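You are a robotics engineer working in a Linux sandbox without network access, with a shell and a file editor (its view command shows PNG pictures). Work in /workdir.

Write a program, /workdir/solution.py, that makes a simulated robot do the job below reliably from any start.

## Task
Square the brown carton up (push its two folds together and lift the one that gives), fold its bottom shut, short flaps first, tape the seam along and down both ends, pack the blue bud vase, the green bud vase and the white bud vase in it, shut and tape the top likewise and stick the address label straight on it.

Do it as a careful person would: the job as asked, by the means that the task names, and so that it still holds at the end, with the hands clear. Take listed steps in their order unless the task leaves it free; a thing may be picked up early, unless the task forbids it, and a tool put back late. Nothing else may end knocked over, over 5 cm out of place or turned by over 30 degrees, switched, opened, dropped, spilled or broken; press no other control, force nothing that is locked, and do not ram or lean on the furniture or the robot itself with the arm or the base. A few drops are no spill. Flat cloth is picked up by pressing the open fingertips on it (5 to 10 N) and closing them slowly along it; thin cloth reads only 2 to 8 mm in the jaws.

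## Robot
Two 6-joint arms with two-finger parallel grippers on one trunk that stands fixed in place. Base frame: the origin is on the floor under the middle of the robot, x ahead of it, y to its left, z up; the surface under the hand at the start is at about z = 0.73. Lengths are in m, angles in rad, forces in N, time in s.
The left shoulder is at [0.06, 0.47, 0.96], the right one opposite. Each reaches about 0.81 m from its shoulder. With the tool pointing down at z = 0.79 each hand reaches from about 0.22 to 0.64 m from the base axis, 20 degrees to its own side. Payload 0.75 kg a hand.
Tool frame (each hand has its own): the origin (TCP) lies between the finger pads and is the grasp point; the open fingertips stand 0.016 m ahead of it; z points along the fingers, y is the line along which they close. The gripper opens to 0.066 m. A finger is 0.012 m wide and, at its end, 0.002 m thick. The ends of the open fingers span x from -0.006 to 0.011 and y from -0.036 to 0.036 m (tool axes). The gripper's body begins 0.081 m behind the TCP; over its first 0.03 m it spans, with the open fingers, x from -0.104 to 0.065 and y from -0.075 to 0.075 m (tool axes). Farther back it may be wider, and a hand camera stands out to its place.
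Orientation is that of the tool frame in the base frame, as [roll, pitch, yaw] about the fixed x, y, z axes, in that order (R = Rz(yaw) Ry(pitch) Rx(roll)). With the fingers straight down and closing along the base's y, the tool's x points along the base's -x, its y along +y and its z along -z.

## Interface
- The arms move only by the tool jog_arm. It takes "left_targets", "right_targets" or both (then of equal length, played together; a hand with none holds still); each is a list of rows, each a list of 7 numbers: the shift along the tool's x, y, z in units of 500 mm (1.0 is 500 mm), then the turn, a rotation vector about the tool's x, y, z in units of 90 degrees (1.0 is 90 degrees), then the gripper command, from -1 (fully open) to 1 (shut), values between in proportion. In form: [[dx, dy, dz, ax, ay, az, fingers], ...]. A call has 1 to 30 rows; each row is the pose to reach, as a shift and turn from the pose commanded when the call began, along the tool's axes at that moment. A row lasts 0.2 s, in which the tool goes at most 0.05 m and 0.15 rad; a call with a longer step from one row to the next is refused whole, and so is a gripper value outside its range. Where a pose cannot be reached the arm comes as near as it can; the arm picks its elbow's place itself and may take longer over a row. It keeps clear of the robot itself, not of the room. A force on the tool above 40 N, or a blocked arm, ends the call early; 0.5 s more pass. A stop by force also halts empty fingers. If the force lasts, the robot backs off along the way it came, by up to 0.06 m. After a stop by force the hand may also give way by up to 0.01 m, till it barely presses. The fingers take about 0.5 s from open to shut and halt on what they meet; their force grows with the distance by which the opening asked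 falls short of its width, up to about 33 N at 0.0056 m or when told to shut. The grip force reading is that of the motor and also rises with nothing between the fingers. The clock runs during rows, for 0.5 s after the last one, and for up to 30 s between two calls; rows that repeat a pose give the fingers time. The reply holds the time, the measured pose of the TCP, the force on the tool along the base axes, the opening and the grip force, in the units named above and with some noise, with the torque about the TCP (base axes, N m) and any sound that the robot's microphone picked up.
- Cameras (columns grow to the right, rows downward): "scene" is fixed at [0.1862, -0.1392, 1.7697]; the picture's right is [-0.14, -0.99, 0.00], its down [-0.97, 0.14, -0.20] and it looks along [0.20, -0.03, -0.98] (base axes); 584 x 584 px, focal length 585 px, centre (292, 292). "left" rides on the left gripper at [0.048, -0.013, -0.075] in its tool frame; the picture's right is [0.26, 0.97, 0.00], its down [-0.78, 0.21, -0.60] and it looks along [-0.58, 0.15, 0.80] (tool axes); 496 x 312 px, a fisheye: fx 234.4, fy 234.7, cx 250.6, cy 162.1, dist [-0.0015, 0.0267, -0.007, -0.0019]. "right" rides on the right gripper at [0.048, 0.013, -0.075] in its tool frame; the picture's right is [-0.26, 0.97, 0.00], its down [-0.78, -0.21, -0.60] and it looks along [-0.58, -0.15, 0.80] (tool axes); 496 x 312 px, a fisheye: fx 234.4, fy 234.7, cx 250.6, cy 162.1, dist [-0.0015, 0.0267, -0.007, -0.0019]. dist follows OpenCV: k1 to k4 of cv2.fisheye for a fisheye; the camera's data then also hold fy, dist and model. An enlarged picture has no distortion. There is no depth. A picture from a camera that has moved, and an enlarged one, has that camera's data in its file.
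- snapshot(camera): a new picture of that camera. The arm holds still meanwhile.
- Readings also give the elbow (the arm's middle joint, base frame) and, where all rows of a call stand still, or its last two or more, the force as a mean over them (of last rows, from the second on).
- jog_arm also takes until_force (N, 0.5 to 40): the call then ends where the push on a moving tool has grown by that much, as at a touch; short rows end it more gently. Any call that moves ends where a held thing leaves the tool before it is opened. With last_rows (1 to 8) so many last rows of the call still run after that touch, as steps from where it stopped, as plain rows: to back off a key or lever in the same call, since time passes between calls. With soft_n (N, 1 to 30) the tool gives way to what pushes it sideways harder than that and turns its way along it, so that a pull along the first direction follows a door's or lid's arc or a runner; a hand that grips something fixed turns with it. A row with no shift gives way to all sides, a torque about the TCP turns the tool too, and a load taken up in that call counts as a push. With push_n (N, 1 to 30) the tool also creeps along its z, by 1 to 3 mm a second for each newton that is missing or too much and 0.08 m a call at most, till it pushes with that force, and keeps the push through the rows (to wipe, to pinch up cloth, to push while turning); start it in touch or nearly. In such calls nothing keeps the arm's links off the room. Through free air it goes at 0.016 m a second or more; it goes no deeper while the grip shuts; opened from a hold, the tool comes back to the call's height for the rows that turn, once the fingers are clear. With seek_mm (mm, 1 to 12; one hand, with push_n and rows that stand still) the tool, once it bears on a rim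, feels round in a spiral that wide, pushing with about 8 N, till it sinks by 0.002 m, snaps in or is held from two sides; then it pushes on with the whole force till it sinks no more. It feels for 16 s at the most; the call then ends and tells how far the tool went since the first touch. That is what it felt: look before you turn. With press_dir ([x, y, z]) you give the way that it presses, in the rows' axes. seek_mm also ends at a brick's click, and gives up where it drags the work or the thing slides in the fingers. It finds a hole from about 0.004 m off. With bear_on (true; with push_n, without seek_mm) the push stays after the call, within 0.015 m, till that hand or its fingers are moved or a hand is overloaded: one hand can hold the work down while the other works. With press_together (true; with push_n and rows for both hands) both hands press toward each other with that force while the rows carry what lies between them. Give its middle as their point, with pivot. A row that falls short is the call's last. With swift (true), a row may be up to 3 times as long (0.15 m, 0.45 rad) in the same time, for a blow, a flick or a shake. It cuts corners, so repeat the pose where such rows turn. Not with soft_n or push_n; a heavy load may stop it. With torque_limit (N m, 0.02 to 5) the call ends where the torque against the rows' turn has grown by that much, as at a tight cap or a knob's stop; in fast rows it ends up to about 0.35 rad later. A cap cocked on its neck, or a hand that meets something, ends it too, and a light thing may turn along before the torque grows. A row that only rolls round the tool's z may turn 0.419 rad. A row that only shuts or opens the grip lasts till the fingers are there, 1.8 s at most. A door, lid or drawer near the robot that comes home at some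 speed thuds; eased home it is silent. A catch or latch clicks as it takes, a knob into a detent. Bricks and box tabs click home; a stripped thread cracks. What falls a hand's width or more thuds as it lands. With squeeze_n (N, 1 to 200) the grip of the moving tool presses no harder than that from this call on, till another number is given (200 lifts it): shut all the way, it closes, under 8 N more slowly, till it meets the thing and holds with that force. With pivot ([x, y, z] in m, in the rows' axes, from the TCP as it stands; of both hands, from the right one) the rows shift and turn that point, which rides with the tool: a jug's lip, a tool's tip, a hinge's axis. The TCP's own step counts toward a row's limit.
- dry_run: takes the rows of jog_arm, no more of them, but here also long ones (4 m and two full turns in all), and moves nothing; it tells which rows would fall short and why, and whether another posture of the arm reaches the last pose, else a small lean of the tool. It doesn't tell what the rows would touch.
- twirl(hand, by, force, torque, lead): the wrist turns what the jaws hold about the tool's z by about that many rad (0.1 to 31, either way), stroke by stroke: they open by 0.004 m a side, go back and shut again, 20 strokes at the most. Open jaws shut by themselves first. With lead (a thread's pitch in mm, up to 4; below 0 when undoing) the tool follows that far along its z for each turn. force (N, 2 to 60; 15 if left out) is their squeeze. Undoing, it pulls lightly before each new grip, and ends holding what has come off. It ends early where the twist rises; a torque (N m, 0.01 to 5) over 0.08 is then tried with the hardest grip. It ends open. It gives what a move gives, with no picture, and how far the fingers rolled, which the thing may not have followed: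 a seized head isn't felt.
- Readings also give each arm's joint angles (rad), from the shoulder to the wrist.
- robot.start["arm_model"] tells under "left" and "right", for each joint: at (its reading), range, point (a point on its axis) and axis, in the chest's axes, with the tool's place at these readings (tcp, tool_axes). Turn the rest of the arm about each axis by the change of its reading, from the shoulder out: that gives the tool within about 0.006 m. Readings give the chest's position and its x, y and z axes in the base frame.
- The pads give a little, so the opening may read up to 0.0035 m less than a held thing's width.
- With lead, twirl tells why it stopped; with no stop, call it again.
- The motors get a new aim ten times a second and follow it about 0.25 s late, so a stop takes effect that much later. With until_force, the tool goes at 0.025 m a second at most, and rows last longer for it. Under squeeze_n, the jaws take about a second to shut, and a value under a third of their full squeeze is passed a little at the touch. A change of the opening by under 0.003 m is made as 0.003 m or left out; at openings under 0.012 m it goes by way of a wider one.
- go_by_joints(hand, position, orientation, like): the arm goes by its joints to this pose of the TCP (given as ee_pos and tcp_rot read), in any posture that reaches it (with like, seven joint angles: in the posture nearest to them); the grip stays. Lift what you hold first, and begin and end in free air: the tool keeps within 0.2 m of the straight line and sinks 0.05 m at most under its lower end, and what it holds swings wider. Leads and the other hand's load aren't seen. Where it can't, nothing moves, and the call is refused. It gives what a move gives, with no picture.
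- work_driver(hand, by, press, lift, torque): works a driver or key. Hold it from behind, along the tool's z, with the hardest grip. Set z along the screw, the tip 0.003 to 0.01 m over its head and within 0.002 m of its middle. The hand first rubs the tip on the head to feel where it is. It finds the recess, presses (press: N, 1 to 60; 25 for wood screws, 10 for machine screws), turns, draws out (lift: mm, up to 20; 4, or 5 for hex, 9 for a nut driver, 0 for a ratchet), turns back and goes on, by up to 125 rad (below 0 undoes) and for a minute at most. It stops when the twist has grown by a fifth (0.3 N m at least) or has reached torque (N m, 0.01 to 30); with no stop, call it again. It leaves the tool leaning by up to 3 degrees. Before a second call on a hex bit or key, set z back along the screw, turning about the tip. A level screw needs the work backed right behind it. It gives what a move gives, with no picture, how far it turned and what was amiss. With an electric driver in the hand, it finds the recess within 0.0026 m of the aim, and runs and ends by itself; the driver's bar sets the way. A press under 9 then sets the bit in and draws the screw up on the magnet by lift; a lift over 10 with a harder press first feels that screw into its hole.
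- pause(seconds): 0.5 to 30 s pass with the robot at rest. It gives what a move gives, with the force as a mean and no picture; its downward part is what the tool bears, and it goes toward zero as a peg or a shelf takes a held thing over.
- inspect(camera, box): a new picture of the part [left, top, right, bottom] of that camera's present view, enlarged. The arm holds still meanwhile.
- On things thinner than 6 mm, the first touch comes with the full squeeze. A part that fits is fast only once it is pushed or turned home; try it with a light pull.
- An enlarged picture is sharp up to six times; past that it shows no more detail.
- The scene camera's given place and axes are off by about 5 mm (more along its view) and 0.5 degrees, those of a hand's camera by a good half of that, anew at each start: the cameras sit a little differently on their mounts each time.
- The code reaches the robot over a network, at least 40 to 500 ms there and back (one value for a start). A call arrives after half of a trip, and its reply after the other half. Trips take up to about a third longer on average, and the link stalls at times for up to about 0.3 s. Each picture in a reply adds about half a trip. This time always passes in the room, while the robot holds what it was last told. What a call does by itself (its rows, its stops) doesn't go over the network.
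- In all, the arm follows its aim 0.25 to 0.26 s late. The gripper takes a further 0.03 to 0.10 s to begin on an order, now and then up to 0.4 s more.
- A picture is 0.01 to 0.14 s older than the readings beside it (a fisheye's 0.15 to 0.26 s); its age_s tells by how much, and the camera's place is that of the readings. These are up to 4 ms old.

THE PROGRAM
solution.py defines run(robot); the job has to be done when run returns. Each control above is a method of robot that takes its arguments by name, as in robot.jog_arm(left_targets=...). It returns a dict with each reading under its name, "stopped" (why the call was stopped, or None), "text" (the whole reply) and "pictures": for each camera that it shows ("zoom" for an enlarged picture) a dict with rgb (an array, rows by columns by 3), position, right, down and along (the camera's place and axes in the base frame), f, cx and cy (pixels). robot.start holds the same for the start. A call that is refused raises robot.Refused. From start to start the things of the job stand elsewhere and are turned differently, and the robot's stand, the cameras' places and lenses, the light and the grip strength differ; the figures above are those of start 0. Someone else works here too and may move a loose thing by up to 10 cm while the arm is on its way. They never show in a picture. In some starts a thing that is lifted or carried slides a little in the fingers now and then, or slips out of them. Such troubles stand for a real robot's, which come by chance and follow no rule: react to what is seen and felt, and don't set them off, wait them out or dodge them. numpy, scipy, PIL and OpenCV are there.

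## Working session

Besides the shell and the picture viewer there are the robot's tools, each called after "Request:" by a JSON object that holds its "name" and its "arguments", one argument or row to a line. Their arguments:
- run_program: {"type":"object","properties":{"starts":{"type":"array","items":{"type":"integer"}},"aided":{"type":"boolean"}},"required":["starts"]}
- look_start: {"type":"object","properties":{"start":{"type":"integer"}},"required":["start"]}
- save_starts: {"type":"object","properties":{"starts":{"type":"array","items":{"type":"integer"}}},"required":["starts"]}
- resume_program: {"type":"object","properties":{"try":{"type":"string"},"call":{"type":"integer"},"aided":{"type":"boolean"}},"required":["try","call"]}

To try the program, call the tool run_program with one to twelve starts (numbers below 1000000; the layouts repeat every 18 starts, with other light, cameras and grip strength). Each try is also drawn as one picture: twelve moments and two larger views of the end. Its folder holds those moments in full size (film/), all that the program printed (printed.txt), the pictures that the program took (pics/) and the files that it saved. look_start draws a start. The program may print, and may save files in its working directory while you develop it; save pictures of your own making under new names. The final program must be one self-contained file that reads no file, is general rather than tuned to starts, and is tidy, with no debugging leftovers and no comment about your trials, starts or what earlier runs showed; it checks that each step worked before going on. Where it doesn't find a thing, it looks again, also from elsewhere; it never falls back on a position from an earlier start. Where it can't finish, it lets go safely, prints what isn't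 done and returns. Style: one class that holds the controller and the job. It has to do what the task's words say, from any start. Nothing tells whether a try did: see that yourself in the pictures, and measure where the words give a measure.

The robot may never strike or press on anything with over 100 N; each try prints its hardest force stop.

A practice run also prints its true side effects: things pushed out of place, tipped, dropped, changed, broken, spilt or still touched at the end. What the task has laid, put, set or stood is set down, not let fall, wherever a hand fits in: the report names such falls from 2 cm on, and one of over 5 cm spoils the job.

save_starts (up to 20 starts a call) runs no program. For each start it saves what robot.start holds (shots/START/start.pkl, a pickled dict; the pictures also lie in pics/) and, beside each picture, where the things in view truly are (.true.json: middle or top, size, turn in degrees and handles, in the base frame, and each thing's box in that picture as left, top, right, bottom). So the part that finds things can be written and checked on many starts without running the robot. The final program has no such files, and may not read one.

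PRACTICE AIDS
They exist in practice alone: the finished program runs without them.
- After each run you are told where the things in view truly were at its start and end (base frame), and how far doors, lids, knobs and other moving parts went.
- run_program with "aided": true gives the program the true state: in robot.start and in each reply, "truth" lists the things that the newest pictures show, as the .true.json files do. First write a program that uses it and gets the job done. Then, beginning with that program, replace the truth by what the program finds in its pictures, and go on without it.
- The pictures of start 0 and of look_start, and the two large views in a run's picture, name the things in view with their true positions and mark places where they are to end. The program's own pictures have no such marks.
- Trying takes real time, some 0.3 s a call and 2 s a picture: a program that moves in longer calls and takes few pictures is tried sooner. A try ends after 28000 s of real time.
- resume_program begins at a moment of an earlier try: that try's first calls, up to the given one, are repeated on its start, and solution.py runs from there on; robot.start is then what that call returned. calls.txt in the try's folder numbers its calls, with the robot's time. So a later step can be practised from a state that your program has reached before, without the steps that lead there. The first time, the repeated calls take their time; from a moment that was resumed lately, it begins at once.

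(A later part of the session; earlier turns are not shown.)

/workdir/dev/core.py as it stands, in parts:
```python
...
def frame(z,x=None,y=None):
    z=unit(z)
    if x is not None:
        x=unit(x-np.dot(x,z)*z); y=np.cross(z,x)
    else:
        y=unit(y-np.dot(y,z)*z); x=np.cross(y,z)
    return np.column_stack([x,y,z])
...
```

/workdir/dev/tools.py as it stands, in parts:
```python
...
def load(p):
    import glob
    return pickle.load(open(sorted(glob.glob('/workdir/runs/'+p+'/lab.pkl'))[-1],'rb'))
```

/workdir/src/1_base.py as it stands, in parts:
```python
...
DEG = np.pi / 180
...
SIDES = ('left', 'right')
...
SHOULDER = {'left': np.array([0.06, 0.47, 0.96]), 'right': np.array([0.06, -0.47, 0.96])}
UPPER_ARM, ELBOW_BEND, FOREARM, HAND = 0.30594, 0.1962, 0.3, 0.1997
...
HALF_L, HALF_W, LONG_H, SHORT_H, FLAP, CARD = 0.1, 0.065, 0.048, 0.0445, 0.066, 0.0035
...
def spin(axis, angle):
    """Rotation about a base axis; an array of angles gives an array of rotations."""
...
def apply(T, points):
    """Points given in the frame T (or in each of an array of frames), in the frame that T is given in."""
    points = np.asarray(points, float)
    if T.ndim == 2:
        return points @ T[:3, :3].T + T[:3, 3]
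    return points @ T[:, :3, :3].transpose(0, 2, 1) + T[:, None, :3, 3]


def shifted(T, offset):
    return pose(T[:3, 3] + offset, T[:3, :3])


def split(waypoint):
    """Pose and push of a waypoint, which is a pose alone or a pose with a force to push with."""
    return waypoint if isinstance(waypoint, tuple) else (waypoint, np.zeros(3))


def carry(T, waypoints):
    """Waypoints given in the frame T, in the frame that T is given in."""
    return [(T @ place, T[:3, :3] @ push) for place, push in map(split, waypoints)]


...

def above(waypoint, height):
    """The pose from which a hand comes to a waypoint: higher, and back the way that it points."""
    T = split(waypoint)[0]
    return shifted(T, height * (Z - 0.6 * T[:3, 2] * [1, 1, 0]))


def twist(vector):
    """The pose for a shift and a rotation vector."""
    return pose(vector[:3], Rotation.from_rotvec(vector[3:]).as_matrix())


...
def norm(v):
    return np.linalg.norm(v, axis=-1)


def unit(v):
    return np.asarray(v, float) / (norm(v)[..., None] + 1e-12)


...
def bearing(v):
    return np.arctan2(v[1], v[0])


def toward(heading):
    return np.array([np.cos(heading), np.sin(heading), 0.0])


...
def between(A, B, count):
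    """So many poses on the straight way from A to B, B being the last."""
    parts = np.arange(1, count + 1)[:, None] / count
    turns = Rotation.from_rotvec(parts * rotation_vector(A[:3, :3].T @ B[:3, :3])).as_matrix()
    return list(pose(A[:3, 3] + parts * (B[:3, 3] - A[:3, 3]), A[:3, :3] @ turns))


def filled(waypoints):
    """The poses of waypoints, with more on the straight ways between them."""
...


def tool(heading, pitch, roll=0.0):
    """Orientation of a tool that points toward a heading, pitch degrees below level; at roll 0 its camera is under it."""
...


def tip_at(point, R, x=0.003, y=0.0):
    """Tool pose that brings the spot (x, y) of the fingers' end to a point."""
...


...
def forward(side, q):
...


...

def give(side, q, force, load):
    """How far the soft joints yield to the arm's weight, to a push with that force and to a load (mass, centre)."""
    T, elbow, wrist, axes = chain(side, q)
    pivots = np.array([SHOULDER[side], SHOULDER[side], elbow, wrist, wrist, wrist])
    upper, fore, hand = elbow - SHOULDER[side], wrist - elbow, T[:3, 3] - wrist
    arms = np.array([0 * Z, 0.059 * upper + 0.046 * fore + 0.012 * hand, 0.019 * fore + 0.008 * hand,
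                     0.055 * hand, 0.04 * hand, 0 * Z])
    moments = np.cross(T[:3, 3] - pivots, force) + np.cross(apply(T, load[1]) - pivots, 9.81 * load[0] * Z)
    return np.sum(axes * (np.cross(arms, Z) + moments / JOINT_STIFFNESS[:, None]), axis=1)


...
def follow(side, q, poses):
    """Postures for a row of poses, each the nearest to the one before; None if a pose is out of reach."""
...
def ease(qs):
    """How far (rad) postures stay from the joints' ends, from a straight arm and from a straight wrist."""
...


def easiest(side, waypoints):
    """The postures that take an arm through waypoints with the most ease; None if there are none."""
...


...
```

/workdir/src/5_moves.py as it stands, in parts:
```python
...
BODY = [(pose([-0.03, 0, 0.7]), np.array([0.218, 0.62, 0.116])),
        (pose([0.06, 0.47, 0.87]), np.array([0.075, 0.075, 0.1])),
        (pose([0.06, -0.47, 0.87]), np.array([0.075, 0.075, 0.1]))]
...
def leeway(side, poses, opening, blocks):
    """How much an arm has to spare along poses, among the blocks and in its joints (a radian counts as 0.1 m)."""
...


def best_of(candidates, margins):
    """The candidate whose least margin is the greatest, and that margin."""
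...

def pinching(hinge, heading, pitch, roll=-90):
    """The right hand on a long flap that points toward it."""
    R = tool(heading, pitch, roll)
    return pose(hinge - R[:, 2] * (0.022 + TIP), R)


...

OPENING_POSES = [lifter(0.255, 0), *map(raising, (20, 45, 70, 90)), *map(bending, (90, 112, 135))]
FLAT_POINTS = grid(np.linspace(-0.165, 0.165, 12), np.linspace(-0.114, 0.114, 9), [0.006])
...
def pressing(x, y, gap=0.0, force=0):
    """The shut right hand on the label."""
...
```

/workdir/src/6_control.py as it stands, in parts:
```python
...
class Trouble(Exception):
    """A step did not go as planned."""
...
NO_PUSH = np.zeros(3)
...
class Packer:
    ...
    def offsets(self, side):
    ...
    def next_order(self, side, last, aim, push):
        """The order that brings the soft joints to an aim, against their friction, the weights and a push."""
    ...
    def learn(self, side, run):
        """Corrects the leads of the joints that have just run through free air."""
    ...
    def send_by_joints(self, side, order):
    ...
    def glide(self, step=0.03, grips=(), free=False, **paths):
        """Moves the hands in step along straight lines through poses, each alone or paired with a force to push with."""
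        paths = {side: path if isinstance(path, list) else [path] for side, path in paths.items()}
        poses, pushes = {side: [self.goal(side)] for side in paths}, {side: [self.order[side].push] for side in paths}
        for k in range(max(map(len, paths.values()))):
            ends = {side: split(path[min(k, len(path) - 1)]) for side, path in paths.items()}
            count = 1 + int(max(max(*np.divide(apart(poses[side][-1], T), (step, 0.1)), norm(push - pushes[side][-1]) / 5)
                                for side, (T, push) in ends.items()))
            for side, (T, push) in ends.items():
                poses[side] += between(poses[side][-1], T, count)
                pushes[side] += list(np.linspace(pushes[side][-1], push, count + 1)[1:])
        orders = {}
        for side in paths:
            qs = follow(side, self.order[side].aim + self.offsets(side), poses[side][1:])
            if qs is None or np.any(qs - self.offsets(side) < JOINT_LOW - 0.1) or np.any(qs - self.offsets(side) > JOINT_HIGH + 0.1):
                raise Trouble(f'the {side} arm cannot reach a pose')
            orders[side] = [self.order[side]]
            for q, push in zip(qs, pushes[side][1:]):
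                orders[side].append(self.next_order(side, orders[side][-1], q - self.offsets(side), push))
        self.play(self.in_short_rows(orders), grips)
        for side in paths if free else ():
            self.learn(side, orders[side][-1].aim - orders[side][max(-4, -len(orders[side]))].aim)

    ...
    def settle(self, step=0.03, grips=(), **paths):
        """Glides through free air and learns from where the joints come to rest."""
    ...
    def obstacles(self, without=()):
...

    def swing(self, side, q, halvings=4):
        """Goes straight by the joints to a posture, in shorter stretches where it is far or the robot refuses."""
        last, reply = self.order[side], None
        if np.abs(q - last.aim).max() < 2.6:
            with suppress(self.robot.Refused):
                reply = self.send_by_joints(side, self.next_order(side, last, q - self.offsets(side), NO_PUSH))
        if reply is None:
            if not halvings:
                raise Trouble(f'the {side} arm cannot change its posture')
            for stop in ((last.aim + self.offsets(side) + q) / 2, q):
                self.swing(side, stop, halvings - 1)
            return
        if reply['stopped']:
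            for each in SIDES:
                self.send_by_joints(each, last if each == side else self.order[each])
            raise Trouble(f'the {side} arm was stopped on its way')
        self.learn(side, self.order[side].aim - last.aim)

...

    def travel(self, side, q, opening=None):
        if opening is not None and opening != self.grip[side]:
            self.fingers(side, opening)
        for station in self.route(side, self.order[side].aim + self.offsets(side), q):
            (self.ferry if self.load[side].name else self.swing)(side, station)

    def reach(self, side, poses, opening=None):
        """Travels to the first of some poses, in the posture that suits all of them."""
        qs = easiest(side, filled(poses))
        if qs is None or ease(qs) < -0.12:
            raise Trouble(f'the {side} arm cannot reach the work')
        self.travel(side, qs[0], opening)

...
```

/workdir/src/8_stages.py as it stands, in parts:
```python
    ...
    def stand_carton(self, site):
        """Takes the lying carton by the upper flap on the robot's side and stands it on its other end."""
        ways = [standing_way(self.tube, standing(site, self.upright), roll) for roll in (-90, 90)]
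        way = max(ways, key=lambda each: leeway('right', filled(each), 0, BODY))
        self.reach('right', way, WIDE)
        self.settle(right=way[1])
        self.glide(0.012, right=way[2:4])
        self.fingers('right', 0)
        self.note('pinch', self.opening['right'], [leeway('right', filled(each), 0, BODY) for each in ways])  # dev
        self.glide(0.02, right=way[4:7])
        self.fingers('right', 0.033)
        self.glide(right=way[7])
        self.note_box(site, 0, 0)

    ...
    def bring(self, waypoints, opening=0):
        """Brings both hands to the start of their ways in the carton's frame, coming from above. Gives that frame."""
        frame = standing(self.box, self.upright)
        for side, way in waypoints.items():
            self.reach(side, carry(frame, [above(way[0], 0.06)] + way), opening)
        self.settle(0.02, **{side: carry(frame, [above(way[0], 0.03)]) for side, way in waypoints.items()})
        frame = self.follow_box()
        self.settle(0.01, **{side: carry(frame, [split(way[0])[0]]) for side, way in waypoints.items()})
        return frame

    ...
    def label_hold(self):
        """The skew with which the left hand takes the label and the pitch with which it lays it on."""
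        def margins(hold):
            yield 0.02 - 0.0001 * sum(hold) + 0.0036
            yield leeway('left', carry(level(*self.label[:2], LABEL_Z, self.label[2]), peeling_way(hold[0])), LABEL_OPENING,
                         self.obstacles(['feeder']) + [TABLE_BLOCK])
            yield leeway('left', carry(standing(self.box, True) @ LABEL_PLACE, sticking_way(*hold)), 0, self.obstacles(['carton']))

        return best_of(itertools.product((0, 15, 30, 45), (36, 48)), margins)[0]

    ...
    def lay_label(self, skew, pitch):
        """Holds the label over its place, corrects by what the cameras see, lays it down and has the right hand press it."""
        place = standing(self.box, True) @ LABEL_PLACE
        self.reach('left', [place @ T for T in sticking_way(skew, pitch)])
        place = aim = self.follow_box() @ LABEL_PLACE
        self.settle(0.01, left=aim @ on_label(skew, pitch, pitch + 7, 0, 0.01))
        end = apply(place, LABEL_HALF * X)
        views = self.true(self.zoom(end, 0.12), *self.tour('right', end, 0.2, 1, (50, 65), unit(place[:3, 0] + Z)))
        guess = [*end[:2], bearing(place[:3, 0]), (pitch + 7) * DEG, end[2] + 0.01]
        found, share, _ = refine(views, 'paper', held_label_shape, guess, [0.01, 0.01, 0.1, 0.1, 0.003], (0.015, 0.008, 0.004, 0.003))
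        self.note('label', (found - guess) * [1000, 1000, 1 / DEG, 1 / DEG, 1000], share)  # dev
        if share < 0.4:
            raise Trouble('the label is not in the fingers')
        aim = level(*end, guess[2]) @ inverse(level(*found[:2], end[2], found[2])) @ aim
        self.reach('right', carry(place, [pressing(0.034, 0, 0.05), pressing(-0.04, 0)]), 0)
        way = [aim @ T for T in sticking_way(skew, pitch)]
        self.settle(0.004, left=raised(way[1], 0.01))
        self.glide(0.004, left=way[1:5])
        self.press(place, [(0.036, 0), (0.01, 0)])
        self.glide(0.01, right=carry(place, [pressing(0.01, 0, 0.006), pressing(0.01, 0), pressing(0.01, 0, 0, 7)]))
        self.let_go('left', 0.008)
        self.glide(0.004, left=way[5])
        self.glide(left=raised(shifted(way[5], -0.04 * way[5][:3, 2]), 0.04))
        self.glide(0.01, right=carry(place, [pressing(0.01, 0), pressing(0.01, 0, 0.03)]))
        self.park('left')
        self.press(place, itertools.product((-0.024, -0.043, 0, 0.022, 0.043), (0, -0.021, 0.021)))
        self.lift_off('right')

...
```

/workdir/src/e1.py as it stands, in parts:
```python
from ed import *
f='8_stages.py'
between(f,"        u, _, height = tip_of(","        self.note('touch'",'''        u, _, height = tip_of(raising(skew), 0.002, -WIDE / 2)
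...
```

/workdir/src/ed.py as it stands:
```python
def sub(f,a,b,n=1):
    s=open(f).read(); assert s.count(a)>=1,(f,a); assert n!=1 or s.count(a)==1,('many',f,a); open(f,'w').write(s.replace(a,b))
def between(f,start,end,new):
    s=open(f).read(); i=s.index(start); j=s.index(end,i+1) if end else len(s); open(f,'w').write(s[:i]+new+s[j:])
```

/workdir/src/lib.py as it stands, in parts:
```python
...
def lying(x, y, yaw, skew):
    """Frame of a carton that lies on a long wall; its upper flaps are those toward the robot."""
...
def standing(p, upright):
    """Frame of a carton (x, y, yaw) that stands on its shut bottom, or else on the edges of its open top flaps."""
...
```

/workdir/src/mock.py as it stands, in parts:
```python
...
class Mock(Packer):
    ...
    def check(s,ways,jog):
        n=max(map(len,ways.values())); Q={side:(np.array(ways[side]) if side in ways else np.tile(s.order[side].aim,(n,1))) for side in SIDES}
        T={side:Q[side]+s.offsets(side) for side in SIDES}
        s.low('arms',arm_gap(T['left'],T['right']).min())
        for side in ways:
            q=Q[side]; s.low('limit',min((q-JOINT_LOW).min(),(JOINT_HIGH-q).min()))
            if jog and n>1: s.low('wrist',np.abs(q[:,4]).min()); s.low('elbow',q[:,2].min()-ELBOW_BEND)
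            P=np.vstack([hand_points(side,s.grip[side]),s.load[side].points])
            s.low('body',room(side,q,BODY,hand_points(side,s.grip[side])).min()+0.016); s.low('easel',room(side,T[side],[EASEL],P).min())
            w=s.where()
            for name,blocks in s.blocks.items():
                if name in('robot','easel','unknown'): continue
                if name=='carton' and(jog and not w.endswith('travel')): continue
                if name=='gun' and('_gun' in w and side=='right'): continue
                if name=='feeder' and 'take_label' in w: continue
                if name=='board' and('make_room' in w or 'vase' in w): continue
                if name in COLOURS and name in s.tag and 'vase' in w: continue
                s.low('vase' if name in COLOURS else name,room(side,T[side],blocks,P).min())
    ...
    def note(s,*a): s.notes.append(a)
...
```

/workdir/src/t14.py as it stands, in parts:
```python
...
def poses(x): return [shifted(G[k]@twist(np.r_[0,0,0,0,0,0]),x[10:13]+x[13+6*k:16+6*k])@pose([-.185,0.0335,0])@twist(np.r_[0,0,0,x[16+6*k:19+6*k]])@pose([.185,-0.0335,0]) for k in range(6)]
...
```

```bash
cd /workdir/src; cat > e2.py <<'EOF'
from ed import *
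between('1_base.py','def above(','def twist(','''def above(side, waypoint, height):
    """The pose from which a hand comes down to a waypoint: higher, and a little nearer to its shoulder."""
    T = split(waypoint)[0]
    return shifted(T, height * (Z + 0.3 * unit((SHOULDER[side] - T[:3, 3]) * [1, 1, 0])))


''')
sub('1_base.py','''def give(side''','''def within_reach(side, T):
    """A pose, drawn toward the shoulder if it lies a little beyond the arm's reach."""
    wrist = T[:3, 3] - HAND * T[:3, 2] - SHOULDER[side]
    return shifted(T, -unit(wrist) * np.clip(norm(wrist) - 0.598, 0, 0.025))


def give(side''')
sub('6_control.py',"qs = follow(side, self.order[side].aim + self.offsets(side), poses[side][1:])","qs = follow(side, self.order[side].aim + self.offsets(side), [within_reach(side, T) for T in poses[side][1:]])")
sub('6_control.py',"qs = easiest(side, filled(poses))\n        if qs is None or ease(qs) < -0.12:","qs = easiest(side, [within_reach(side, T) for T in filled(poses)])\n        if qs is None or ease(qs) < -0.12:")
sub('6_control.py',"(self.ferry if self.load[side].name else self.swing)(side, station)","(self.ferry if self.load[side].mass else self.swing)(side, station)")
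between('6_control.py','    def swing(','    def travel(','''    def trace(self, side, q):
        """Glides gently to a posture along the way that the joints take."""
        start = self.order[side].aim + self.offsets(side)
        self.settle(0.04, **{side: list(forward(side, np.linspace(start, q, 2 + int(np.abs(q - start).max() / 0.09))[1:]))})

    def swing(self, side, q, halvings=3):
        """Goes straight by the joints to a posture, in shorter stretches where it is far or the robot refuses."""
        last, reply = self.order[side], None
        if np.abs(q - last.aim).max() < 2.6:
            with suppress(self.robot.Refused):
                reply = self.send_by_joints(side, self.next_order(side, last, q - self.offsets(side), NO_PUSH))
        if reply is None and halvings:
            for stop in ((last.aim + self.offsets(side) + q) / 2, q):
                self.swing(side, stop, halvings - 1)
        elif reply is None:
            self.trace(side, q)
        elif reply['stopped']:
            for each in SIDES:
                self.send_by_joints(each, last if each == side else self.order[each])
            raise Trouble(f'the {side} arm was stopped on its way')
        else:
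            self.learn(side, self.order[side].aim - last.aim)

    def ferry(self, side, q):
        """Carries a load to a posture. Rows are gentler, but only the joints' way leads through a straight wrist."""
        bends = self.order[side].aim[4], q[4]
        if np.prod(bends) > 0 and np.abs(bends).min() > 0.1:
            self.trace(side, q)
        if np.abs(self.q[side] + self.offsets(side) - q).max() > 0.15:
            self.swing(side, q)

''')
between('5_moves.py','def pinching(','OPENING_POSES =','''def pinching(hinge, heading, pitch, roll=-90, skew=0):
    """The right hand on a long flap that points toward it. Askew, the hand turns in its pads' plane."""
    R = tool(heading, pitch, roll)
    return tip_at(hinge - R[:, 2] * 0.022, R @ spin(1, skew * DEG), 0)


def standing_way(tube, frame, roll, skew):
    """That hand's poses on the way to the lying carton's upper flap (four), till the carton stands in a frame, and away."""
    hinge = apply(lying(*tube), [HALF_W * np.cos(tube[3]), HALF_W * np.sin(tube[3]) + CARD / 2, LONG_H])
    end = apply(frame, [0, -HALF_W - CARD / 2, LONG_H - 0.0005])
    heading, turned, top = tube[2] + np.pi / 2, bearing(-frame[:3, 1]), max(end[2], 0.86) + 0.073
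    back = 0.05 * toward(heading)
    spots = [(hinge + offset, heading, 30) for offset in (0.06 * Z - back, -0.008 * Z - back, -0.008 * Z, 0 * Z)]
    spots += [([*hinge[:2], top], heading, 70), ([*end[:2], top], turned, 97), (end, turned, 95), (end + 0.09 * Z, turned, 85)]
    return [pinching(*spot, roll, skew) for spot in spots]


''')
sub('8_stages.py','''        ways = [standing_way(self.tube, standing(site, self.upright), roll) for roll in (-90, 90)]
        way = max(ways, key=lambda each: leeway('right', filled(each), 0, BODY))
''','''        def margins(hold):
            way = standing_way(self.tube, standing(site, self.upright), *hold)
            yield min(leeway('right', filled(way), 0, self.obstacles(['carton'])), 0.025) - 0.0002 * abs(hold[1])

        hold, margin = best_of(itertools.product((-90, 90), (0, 10, -10, 18, -18)), margins)
        way = standing_way(self.tube, standing(site, self.upright), *hold)
''')
sub('8_stages.py',"self.note('pinch', self.opening['right'], [leeway('right', filled(each), 0, BODY) for each in ways])","self.note('pinch', self.opening['right'], hold, margin)")
sub('8_stages.py','''            self.reach(side, carry(frame, [above(way[0], 0.06)] + way), opening)
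        self.settle(0.02, **{side: carry(frame, [above(way[0], 0.03)]) for side, way in waypoints.items()})
''','''            self.reach(side, [above(side, frame @ split(way[0])[0], 0.06)] + carry(frame, way), opening)
        self.settle(0.02, **{side: above(side, frame @ split(way[0])[0], 0.03) for side, way in waypoints.items()})
''')
sub('8_stages.py',"self.reach('right', carry(place, [pressing(0.034, 0, 0.05), pressing(-0.04, 0)]), 0)","self.reach('right', carry(place, [pressing(0.1, 0, 0.06), pressing(-0.04, 0)]), 0)\n        self.settle(0.02, right=carry(place, [pressing(0.04, 0, 0.05)]))")
EOF
python3 e2.py; ./mk.sh x/all.py; time OMP_NUM_THREADS=1 OPENBLAS_NUM_THREADS=1 python3 mock.py 0:18
```

```text
0 | vase -0.015 square/make_room
1 | easel -0.025 shut_and_tape/put_gun | vase -0.014 square/make_room
2 | easel -0.035 shut_and_tape/put_gun | vase -0.015 square/make_room
3 | easel -0.005 shut_and_tape/put_gun | vase -0.015 square/make_room
4 | easel -0.008 shut_and_tape/put_gun | vase 0.003 square/make_room
5 | feeder 0.001 square/open_carton
9 | vase -0.002 square/open_carton | gun -0.004 square/open_carton
10 | vase 0.002 square/make_room
11 | vase -0.015 square/make_room
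12 | body 0.003 shut_and_tape/take_gun | vase -0.015 square/make_room
13 | vase -0.015 square/make_room
14 | vase -0.015 square/make_room | wrist 0.072 square/open_carton
15 | vase 0.002 square/make_room
17 | easel -0.016 shut_and_tape/put_gun
n 18 failed 0 time 15 {'arms': [-0.029, -0.022, -0.018], 'limit': [0.038, 0.08, 0.122], 'wrist': [0.072, 0.154, 0.217], 'elbow': [0.302, 0.319, 0.483], 'body': [0.003, 0.021, 0.032], 'easel': [-0.035, -0.019, 0.027], 'vase': [-0.015, -0.015, 0.0], 'feeder': [0.001, 0.01, 0.03], 'gun': [-0.004, 0.008, 0.022], 'board': [0.004, 0.004, 0.007], 'carton': [0.003, 0.005, 0.006]}
real	2m22.708s
user	4m29.669s
sys	0m1.587s
```

```bash
cd /workdir/src; sed -i "s/if name=='board' and('make_room' in w or 'vase' in w): continue/if (name=='board' or name in COLOURS) and w.endswith('make_room') or name=='board' and 'vase' in w: continue/" mock.py; sed -i "s/s.low('easel',room(side,T\[side\],\[EASEL\],P).min())/s.low('easel',room(side,T[side],[EASEL],hand_points(side,s.grip[side])).min())/" mock.py; cat x/all.py; (OMP_NUM_THREADS=1 OPENBLAS_NUM_THREADS=1 nohup python3 mock.py 100:160 > /tmp/mock100.txt 2>&1 &)
```

```text
def experiment(J):
    J.work()
```

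Request:
{"name": "run_program", "arguments": {
  "starts": [4000,4001,4002,4003,4004,4005]
}}

```text
start 4000: the program ran to its end; ended at 1573 s after 855 calls; force stops 0; side effects: none; picture: runs/101_start4000/film.png
truly, at the start (base frame, m): bud vase middle [0.444, 0.028, 0.777], turned 9.0 degrees; brown carton inside top [0.433, -0.264, 0.798], turned -113.0 degrees; bud vase middle [0.35, 0.006, 0.777], turned 9.0 degrees; bud vase middle [0.414, -0.064, 0.777], turned 9.0 degrees; address label middle [0.581, -0.045, 0.805], turned -61.0 degrees; brown carton left bottom flap middle [0.414, -0.218, 0.738], turned to 0.0 degrees (shut 90.0, open 0.0); brown carton front bottom flap middle [0.396, -0.249, 0.732], turned to 0.0 degrees (shut 90.0, open 0.0); vase board middle [0.403, -0.022, 0.736], turned -171.0 degrees; brown carton back bottom flap middle [0.346, -0.368, 0.74], turned to 0.0 degrees (shut 90.0, open 0.0); brown carton left wall middle [0.485, -0.248, 0.738], turned to 2.0 degrees (shut 90.0, open 0.0); brown carton back wall middle [0.421, -0.4, 0.74], turned to 178.0 degrees (shut 90.0, open 0.0); brown carton left top flap middle [0.556, -0.278, 0.738], turned to 0.0 degrees (shut 90.0, open 0.0); brown carton front top flap middle [0.546, -0.312, 0.732], turned to 0.0 degrees (shut 90.0, open 0.0); label feeder middle [0.609, -0.03, 0.767], turned -61.0 degrees; brown carton back top flap middle [0.496, -0.432, 0.74], turned to 0.0 degrees (shut 90.0, open 0.0)
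truly, at the end (base frame, m): brown carton middle [0.442, -0.145, 0.78], turned -39.0 degrees; address label middle [0.425, -0.174, 0.83], turned -128.0 degrees; brown carton left top flap middle [0.348, -0.153, 0.824], turned to 90.4 degrees (shut 90.0, open 0.0); brown carton back top flap middle [0.38, -0.224, 0.828], turned to 89.8 degrees (shut 90.0, open 0.0); brown carton back wall middle [0.359, -0.249, 0.78], turned to 91.1 degrees (shut 90.0, open 0.0); brown carton left wall middle [0.322, -0.132, 0.78], turned to 88.9 degrees (shut 90.0, open 0.0); brown carton front top flap middle [0.421, -0.17, 0.828], turned to 90.4 degrees (shut 90.0, open 0.0); brown carton right top flap middle [0.453, -0.241, 0.824], turned to 90.5 degrees (shut 90.0, open 0.0); brown carton right wall middle [0.479, -0.262, 0.78], turned to 88.9 degrees (shut 90.0, open 0.0); vase board middle [0.398, 0.013, 0.736], turned -172.0 degrees
truly, parts that move: brown carton left bottom flap turns from 90 (shut) to 0 (open) degrees: 0 at the start, 0 to 141 on the way, 89.6 at the end; brown carton front bottom flap turns from 90 (shut) to 0 (open) degrees: 0 at the start, -25.8 to 90.5 on the way, 90 at the end; brown carton back bottom flap turns from 90 (shut) to 0 (open) degrees: 0 at the start, -24 to 90.5 on the way, 90 at the end; brown carton left wall turns from 90 (shut) to 0 (open) degrees: 2 at the start, 2 to 135.1 on the way, 88.9 at the end; brown carton back wall turns from 90 (shut) to 0 (open) degrees: 178 at the start, 45 to 178 on the way, 91.1 at the end; brown carton left top flap turns from 90 (shut) to 0 (open) degrees: 0 at the start, 0 to 139.3 on the way, 90.4 at the end; brown carton front top flap turns from 90 (shut) to 0 (open) degrees: 0 at the start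, -22.1 to 90.4 on the way, 90.4 at the end; brown carton back top flap turns from 90 (shut) to 0 (open) degrees: 0 at the start, -24.5 to 90.4 on the way, 89.8 at the end
end 1571.7 calls 853 real 828 step 13

start 4001: the program ran to its end; ended at 1399 s after 868 calls; force stops 0; side effects: none; picture: runs/101_start4001/film.png
truly, at the start (base frame, m): brown carton middle [0.392, -0.125, 0.732], turned -96.0 degrees; bud vase middle [0.446, 0.205, 0.777], turned -15.0 degrees; brown carton inside top [0.351, -0.121, 0.798], turned -96.0 degrees; bud vase middle [0.352, 0.222, 0.777], turned -15.0 degrees; bud vase middle [0.383, 0.133, 0.777], turned -15.0 degrees; address label middle [0.551, 0.175, 0.805], turned -91.0 degrees; brown carton left bottom flap middle [0.319, -0.082, 0.738], turned to 0.0 degrees (shut 90.0, open 0.0); brown carton front bottom flap middle [0.312, -0.116, 0.732], turned to 0.0 degrees (shut 90.0, open 0.0); brown carton left wall middle [0.396, -0.09, 0.738], turned to 2.0 degrees (shut 90.0, open 0.0); brown carton back bottom flap middle [0.297, -0.245, 0.74], turned to 0.0 degrees (shut 90.0, open 0.0); brown carton left top flap middle [0.473, -0.099, 0.738], turned to 0.0 degrees (shut 90.0, open 0.0); brown carton back wall middle [0.378, -0.254, 0.74], turned to 178.0 degrees (shut 90.0, open 0.0); brown carton front top flap middle [0.473, -0.134, 0.732], turned to 0.0 degrees (shut 90.0, open 0.0); vase board middle [0.389, 0.176, 0.736], turned 165.0 degrees; brown carton back top flap middle [0.459, -0.264, 0.74], turned to 0.0 degrees (shut 90.0, open 0.0); label feeder middle [0.583, 0.174, 0.767], turned -91.0 degrees
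truly, at the end (base frame, m): brown carton middle [0.443, -0.11, 0.78], turned -40.0 degrees; address label middle [0.426, -0.135, 0.83], turned -129.0 degrees; brown carton back top flap middle [0.38, -0.188, 0.828], turned to 89.8 degrees (shut 90.0, open 0.0); brown carton left top flap middle [0.348, -0.117, 0.824], turned to 90.0 degrees (shut 90.0, open 0.0); brown carton back wall middle [0.358, -0.213, 0.78], turned to 90.6 degrees (shut 90.0, open 0.0); brown carton left wall middle [0.323, -0.096, 0.78], turned to 89.4 degrees (shut 90.0, open 0.0); brown carton front top flap middle [0.422, -0.136, 0.828], turned to 90.4 degrees (shut 90.0, open 0.0); brown carton right top flap middle [0.453, -0.206, 0.824], turned to 90.1 degrees (shut 90.0, open 0.0); vase board middle [0.389, 0.176, 0.736], turned 165.0 degrees; brown carton right wall middle [0.479, -0.227, 0.78], turned to 89.4 degrees (shut 90.0, open 0.0); red tape gun middle [0.45, -0.416, 0.759], turned -16.0 degrees
truly, parts that move: brown carton left bottom flap turns from 90 (shut) to 0 (open) degrees: 0 at the start, 0 to 140 on the way, 89.6 at the end; brown carton front bottom flap turns from 90 (shut) to 0 (open) degrees: 0 at the start, -24.8 to 90.4 on the way, 90 at the end; brown carton left wall turns from 90 (shut) to 0 (open) degrees: 2 at the start, 2 to 135 on the way, 89.4 at the end; brown carton back bottom flap turns from 90 (shut) to 0 (open) degrees: 0 at the start, -25.6 to 90.4 on the way, 90 at the end; brown carton left top flap turns from 90 (shut) to 0 (open) degrees: 0 at the start, 0 to 138.1 on the way, 90 at the end; brown carton back wall turns from 90 (shut) to 0 (open) degrees: 178 at the start, 45 to 178 on the way, 90.6 at the end; brown carton front top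 flap turns from 90 (shut) to 0 (open) degrees: 0 at the start, -25 to 90.4 on the way, 90.4 at the end; brown carton back top flap turns from 90 (shut) to 0 (open) degrees: 0 at the start, -26.3 to 90.4 on the way, 89.8 at the end
end 1398.6 calls 864 real 811 step 13

start 4002: the program ran to its end; ended at 1393 s after 857 calls; force stops 0; side effects: none; picture: runs/101_start4002/film.png
truly, at the start (base frame, m): bud vase middle [0.432, 0.085, 0.777], turned -28.0 degrees; brown carton inside top [0.452, -0.187, 0.798], turned -99.0 degrees; bud vase middle [0.343, 0.124, 0.777], turned -28.0 degrees; bud vase middle [0.353, 0.03, 0.777], turned -28.0 degrees; address label middle [0.537, 0.098, 0.805], turned -88.0 degrees; vase board middle [0.369, 0.07, 0.736], turned 152.0 degrees; brown carton left bottom flap middle [0.423, -0.147, 0.738], turned to 0.0 degrees (shut 90.0, open 0.0); brown carton front bottom flap middle [0.413, -0.181, 0.732], turned to 0.0 degrees (shut 90.0, open 0.0); label feeder middle [0.569, 0.099, 0.767], turned -88.0 degrees; brown carton back bottom flap middle [0.392, -0.309, 0.74], turned to 0.0 degrees (shut 90.0, open 0.0); brown carton left wall middle [0.499, -0.159, 0.738], turned to 2.0 degrees (shut 90.0, open 0.0); brown carton back wall middle [0.473, -0.322, 0.74], turned to 178.0 degrees (shut 90.0, open 0.0); brown carton left top flap middle [0.576, -0.172, 0.738], turned to 0.0 degrees (shut 90.0, open 0.0); brown carton front top flap middle [0.574, -0.207, 0.732], turned to 0.0 degrees (shut 90.0, open 0.0); brown carton back top flap middle [0.553, -0.335, 0.74], turned to 0.0 degrees (shut 90.0, open 0.0)
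truly, at the end (base frame, m): brown carton middle [0.438, -0.116, 0.78], turned -40.0 degrees; address label middle [0.421, -0.145, 0.83], turned -129.0 degrees; brown carton back top flap middle [0.374, -0.193, 0.828], turned to 89.7 degrees (shut 90.0, open 0.0); brown carton left top flap middle [0.343, -0.123, 0.824], turned to 90.0 degrees (shut 90.0, open 0.0); brown carton back wall middle [0.352, -0.218, 0.78], turned to 90.3 degrees (shut 90.0, open 0.0); brown carton left wall middle [0.317, -0.102, 0.78], turned to 89.7 degrees (shut 90.0, open 0.0); brown carton front top flap middle [0.417, -0.141, 0.828], turned to 90.4 degrees (shut 90.0, open 0.0); brown carton right top flap middle [0.448, -0.212, 0.824], turned to 90.0 degrees (shut 90.0, open 0.0); vase board middle [0.369, 0.07, 0.736], turned 152.0 degrees; brown carton right wall middle [0.473, -0.233, 0.78], turned to 89.7 degrees (shut 90.0, open 0.0)
truly, parts that move: brown carton left bottom flap turns from 90 (shut) to 0 (open) degrees: 0 at the start, 0 to 140 on the way, 89.6 at the end; brown carton front bottom flap turns from 90 (shut) to 0 (open) degrees: 0 at the start, -22.2 to 90.5 on the way, 90 at the end; brown carton back bottom flap turns from 90 (shut) to 0 (open) degrees: 0 at the start, -23.5 to 90.5 on the way, 90 at the end; brown carton left wall turns from 90 (shut) to 0 (open) degrees: 2 at the start, 2 to 135 on the way, 89.7 at the end; brown carton back wall turns from 90 (shut) to 0 (open) degrees: 178 at the start, 45 to 178 on the way, 90.3 at the end; brown carton left top flap turns from 90 (shut) to 0 (open) degrees: 0 at the start, 0 to 137.9 on the way, 90 at the end; brown carton front top flap turns from 90 (shut) to 0 (open) degrees: 0 at the start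, -25.5 to 90.4 on the way, 90.4 at the end; brown carton back top flap turns from 90 (shut) to 0 (open) degrees: 0 at the start, -22.8 to 90.4 on the way, 89.7 at the end
end 1392.6 calls 853 real 799 step 13

start 4003: the program ran to its end; ended at 1619 s after 814 calls; force stops 0; side effects: none; picture: runs/101_start4003/film.png
truly, at the start (base frame, m): bud vase middle [0.431, -0.011, 0.777], turned -81.0 degrees; brown carton inside top [0.354, -0.233, 0.798], turned -107.0 degrees; bud vase middle [0.408, 0.083, 0.777], turned -81.0 degrees; bud vase middle [0.339, 0.018, 0.777], turned -81.0 degrees; address label middle [0.542, -0.048, 0.805], turned -86.0 degrees; brown carton back top flap middle [0.433, -0.394, 0.74], turned to 0.0 degrees (shut 90.0, open 0.0); brown carton back wall middle [0.355, -0.37, 0.74], turned to 178.0 degrees (shut 90.0, open 0.0); brown carton front top flap middle [0.472, -0.27, 0.732], turned to 0.0 degrees (shut 90.0, open 0.0); brown carton left top flap middle [0.479, -0.236, 0.738], turned to 0.0 degrees (shut 90.0, open 0.0); brown carton back bottom flap middle [0.278, -0.345, 0.74], turned to 0.0 degrees (shut 90.0, open 0.0); brown carton left wall middle [0.405, -0.212, 0.738], turned to 2.0 degrees (shut 90.0, open 0.0); vase board middle [0.381, 0.03, 0.736], turned 99.0 degrees; brown carton front bottom flap middle [0.317, -0.221, 0.732], turned to 0.0 degrees (shut 90.0, open 0.0); brown carton left bottom flap middle [0.331, -0.189, 0.738], turned to 0.0 degrees (shut 90.0, open 0.0); leaflet middle [0.723, -0.447, 0.863], turned -91.0 degrees; red tape gun middle [0.433, -0.633, 0.759], turned 11.0 degrees
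truly, at the end (base frame, m): brown carton middle [0.434, -0.141, 0.78], turned -36.0 degrees; address label middle [0.42, -0.171, 0.83], turned -124.0 degrees; brown carton left top flap middle [0.339, -0.154, 0.824], turned to 90.0 degrees (shut 90.0, open 0.0); brown carton back top flap middle [0.375, -0.222, 0.828], turned to 89.7 degrees (shut 90.0, open 0.0); brown carton left wall middle [0.313, -0.135, 0.78], turned to 89.6 degrees (shut 90.0, open 0.0); brown carton back wall middle [0.355, -0.249, 0.78], turned to 90.4 degrees (shut 90.0, open 0.0); brown carton front top flap middle [0.414, -0.168, 0.828], turned to 90.4 degrees (shut 90.0, open 0.0); brown carton right top flap middle [0.45, -0.236, 0.824], turned to 90.1 degrees (shut 90.0, open 0.0); brown carton right wall middle [0.476, -0.256, 0.78], turned to 89.6 degrees (shut 90.0, open 0.0); vase board middle [0.381, 0.03, 0.736], turned 99.0 degrees
truly, parts that move: brown carton back top flap turns from 90 (shut) to 0 (open) degrees: 0 at the start, -24.2 to 90.4 on the way, 89.7 at the end; brown carton back wall turns from 90 (shut) to 0 (open) degrees: 178 at the start, 45 to 178 on the way, 90.4 at the end; brown carton front top flap turns from 90 (shut) to 0 (open) degrees: 0 at the start, -26.4 to 90.4 on the way, 90.4 at the end; brown carton left top flap turns from 90 (shut) to 0 (open) degrees: 0 at the start, 0 to 138.7 on the way, 90 at the end; brown carton back bottom flap turns from 90 (shut) to 0 (open) degrees: 0 at the start, -24.3 to 90.4 on the way, 90 at the end; brown carton left wall turns from 90 (shut) to 0 (open) degrees: 2 at the start, 2 to 135.1 on the way, 89.6 at the end; brown carton front bottom flap turns from 90 (shut) to 0 (open) degrees: 0 at the start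, -25.2 to 90.4 on the way, 90 at the end; brown carton left bottom flap turns from 90 (shut) to 0 (open) degrees: 0 at the start, 0 to 140.3 on the way, 89.6 at the end
end 1617.1 calls 813 real 856 step 13

start 4004: the program ran to its end; ended at 1539 s after 851 calls; force stops 0; side effects: none; picture: runs/101_start4004/film.png
truly, at the start (base frame, m): brown carton middle [0.401, -0.127, 0.732], turned -82.0 degrees; bud vase middle [0.348, 0.215, 0.777], turned 75.0 degrees; brown carton inside top [0.359, -0.133, 0.798], turned -82.0 degrees; bud vase middle [0.331, 0.12, 0.777], turned 75.0 degrees; bud vase middle [0.42, 0.15, 0.777], turned 75.0 degrees; address label middle [0.538, 0.106, 0.805], turned -89.0 degrees; brown carton left bottom flap middle [0.319, -0.103, 0.738], turned to 0.0 degrees (shut 90.0, open 0.0); brown carton left wall middle [0.396, -0.092, 0.738], turned to 2.0 degrees (shut 90.0, open 0.0); brown carton front bottom flap middle [0.321, -0.138, 0.732], turned to 0.0 degrees (shut 90.0, open 0.0); brown carton left top flap middle [0.473, -0.081, 0.738], turned to 0.0 degrees (shut 90.0, open 0.0); brown carton front top flap middle [0.482, -0.115, 0.732], turned to 0.0 degrees (shut 90.0, open 0.0); brown carton back bottom flap middle [0.339, -0.267, 0.74], turned to 0.0 degrees (shut 90.0, open 0.0); brown carton back wall middle [0.42, -0.255, 0.74], turned to 178.0 degrees (shut 90.0, open 0.0); vase board middle [0.377, 0.157, 0.736], turned -105.0 degrees; brown carton back top flap middle [0.5, -0.244, 0.74], turned to 0.0 degrees (shut 90.0, open 0.0); label feeder middle [0.57, 0.106, 0.767], turned -89.0 degrees
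truly, at the end (base frame, m): brown carton middle [0.449, -0.113, 0.78], turned -38.0 degrees; address label middle [0.43, -0.139, 0.83], turned -127.0 degrees; brown carton back top flap middle [0.385, -0.191, 0.828], turned to 89.7 degrees (shut 90.0, open 0.0); brown carton left top flap middle [0.353, -0.123, 0.824], turned to 90.0 degrees (shut 90.0, open 0.0); brown carton back wall middle [0.365, -0.217, 0.78], turned to 89.6 degrees (shut 90.0, open 0.0); brown carton left wall middle [0.327, -0.102, 0.78], turned to 90.4 degrees (shut 90.0, open 0.0); brown carton front top flap middle [0.428, -0.139, 0.828], turned to 90.4 degrees (shut 90.0, open 0.0); brown carton right top flap middle [0.461, -0.208, 0.824], turned to 90.0 degrees (shut 90.0, open 0.0); vase board middle [0.377, 0.157, 0.736], turned -105.0 degrees; brown carton right wall middle [0.486, -0.229, 0.78], turned to 90.4 degrees (shut 90.0, open 0.0); brown carton front bottom flap middle [0.428, -0.139, 0.732], turned to 90.0 degrees (shut 90.0, open 0.0); red tape gun middle [0.428, -0.508, 0.759], turned 7.0 degrees
truly, parts that move: brown carton left bottom flap turns from 90 (shut) to 0 (open) degrees: 0 at the start, 0 to 139.5 on the way, 89.6 at the end; brown carton left wall turns from 90 (shut) to 0 (open) degrees: 2 at the start, 2 to 135 on the way, 90.4 at the end; brown carton front bottom flap turns from 90 (shut) to 0 (open) degrees: 0 at the start, -21.1 to 90.4 on the way, 90 at the end; brown carton left top flap turns from 90 (shut) to 0 (open) degrees: 0 at the start, 0 to 139.1 on the way, 90 at the end; brown carton front top flap turns from 90 (shut) to 0 (open) degrees: 0 at the start, -24.2 to 90.4 on the way, 90.4 at the end; brown carton back bottom flap turns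 from 90 (shut) to 0 (open) degrees: 0 at the start, -24.2 to 90.4 on the way, 90 at the end; brown carton back wall turns from 90 (shut) to 0 (open) degrees: 178 at the start, 45 to 178 on the way, 89.6 at the end; brown carton back top flap turns from 90 (shut) to 0 (open) degrees: 0 at the start, -23.5 to 90.4 on the way, 89.7 at the end
end 1538.4 calls 847 real 859 step 13

start 4005: the program ran to its end; ended at 1449 s after 895 calls; force stops 0; side effects: none; picture: runs/101_start4005/film.png
truly, at the start (base frame, m): brown carton middle [0.46, -0.075, 0.732], turned -105.0 degrees; bud vase middle [0.406, 0.235, 0.777], turned 1.0 degrees; brown carton inside top [0.419, -0.064, 0.798], turned -105.0 degrees; bud vase middle [0.311, 0.224, 0.777], turned 1.0 degrees; bud vase middle [0.366, 0.148, 0.777], turned 1.0 degrees; address label middle [0.553, 0.205, 0.805], turned -90.0 degrees; label feeder middle [0.585, 0.205, 0.767], turned -90.0 degrees; vase board middle [0.359, 0.191, 0.736], turned -179.0 degrees; brown carton back bottom flap middle [0.349, -0.18, 0.74], turned to 0.0 degrees (shut 90.0, open 0.0); brown carton front bottom flap middle [0.381, -0.054, 0.732], turned to 0.0 degrees (shut 90.0, open 0.0); brown carton left bottom flap middle [0.394, -0.021, 0.738], turned to 0.0 degrees (shut 90.0, open 0.0); brown carton back wall middle [0.428, -0.201, 0.74], turned to 178.0 degrees (shut 90.0, open 0.0); brown carton left wall middle [0.469, -0.041, 0.738], turned to 2.0 degrees (shut 90.0, open 0.0); brown carton back top flap middle [0.506, -0.221, 0.74], turned to 0.0 degrees (shut 90.0, open 0.0); brown carton left top flap middle [0.544, -0.06, 0.738], turned to 0.0 degrees (shut 90.0, open 0.0); brown carton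 front top flap middle [0.539, -0.095, 0.732], turned to 0.0 degrees (shut 90.0, open 0.0)
truly, at the end (base frame, m): brown carton middle [0.445, -0.114, 0.78], turned -40.0 degrees; address label middle [0.428, -0.141, 0.83], turned -129.0 degrees; brown carton back top flap middle [0.381, -0.191, 0.828], turned to 89.8 degrees (shut 90.0, open 0.0); brown carton left top flap middle [0.35, -0.121, 0.824], turned to 90.0 degrees (shut 90.0, open 0.0); brown carton back wall middle [0.359, -0.216, 0.78], turned to 90.3 degrees (shut 90.0, open 0.0); brown carton left wall middle [0.324, -0.099, 0.78], turned to 89.7 degrees (shut 90.0, open 0.0); brown carton front top flap middle [0.424, -0.139, 0.828], turned to 90.4 degrees (shut 90.0, open 0.0); vase board middle [0.36, 0.19, 0.736], turned -179.0 degrees; brown carton right top flap middle [0.454, -0.21, 0.824], turned to 90.1 degrees (shut 90.0, open 0.0); brown carton left bottom flap middle [0.35, -0.121, 0.735], turned to 89.6 degrees (shut 90.0, open 0.0); brown carton right wall middle [0.48, -0.231, 0.78], turned to 89.7 degrees (shut 90.0, open 0.0); red tape gun middle [0.451, -0.39, 0.759], turned -5.0 degrees
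truly, parts that move: brown carton back bottom flap turns from 90 (shut) to 0 (open) degrees: 0 at the start, -25.7 to 90.4 on the way, 90 at the end; brown carton front bottom flap turns from 90 (shut) to 0 (open) degrees: 0 at the start, -21.8 to 90.4 on the way, 90 at the end; brown carton left bottom flap turns from 90 (shut) to 0 (open) degrees: 0 at the start, 0 to 139.3 on the way, 89.6 at the end; brown carton back wall turns from 90 (shut) to 0 (open) degrees: 178 at the start, 45 to 178 on the way, 90.3 at the end; brown carton left wall turns from 90 (shut) to 0 (open) degrees: 2 at the start, 2 to 135 on the way, 89.7 at the end; brown carton back top flap turns from 90 (shut) to 0 (open) degrees: 0 at the start, -25.4 to 90.4 on the way, 89.8 at the end; brown carton left top flap turns from 90 (shut) to 0 (open) degrees: 0 at the start, 0 to 139.3 on the way, 90 at the end; brown carton front top flap turns from 90 (shut) to 0 (open) degrees: 0 at the start, -24.4 to 90.4 on the way, 90.4 at the end
end 1448.8 calls 892 real 829 step 13
```

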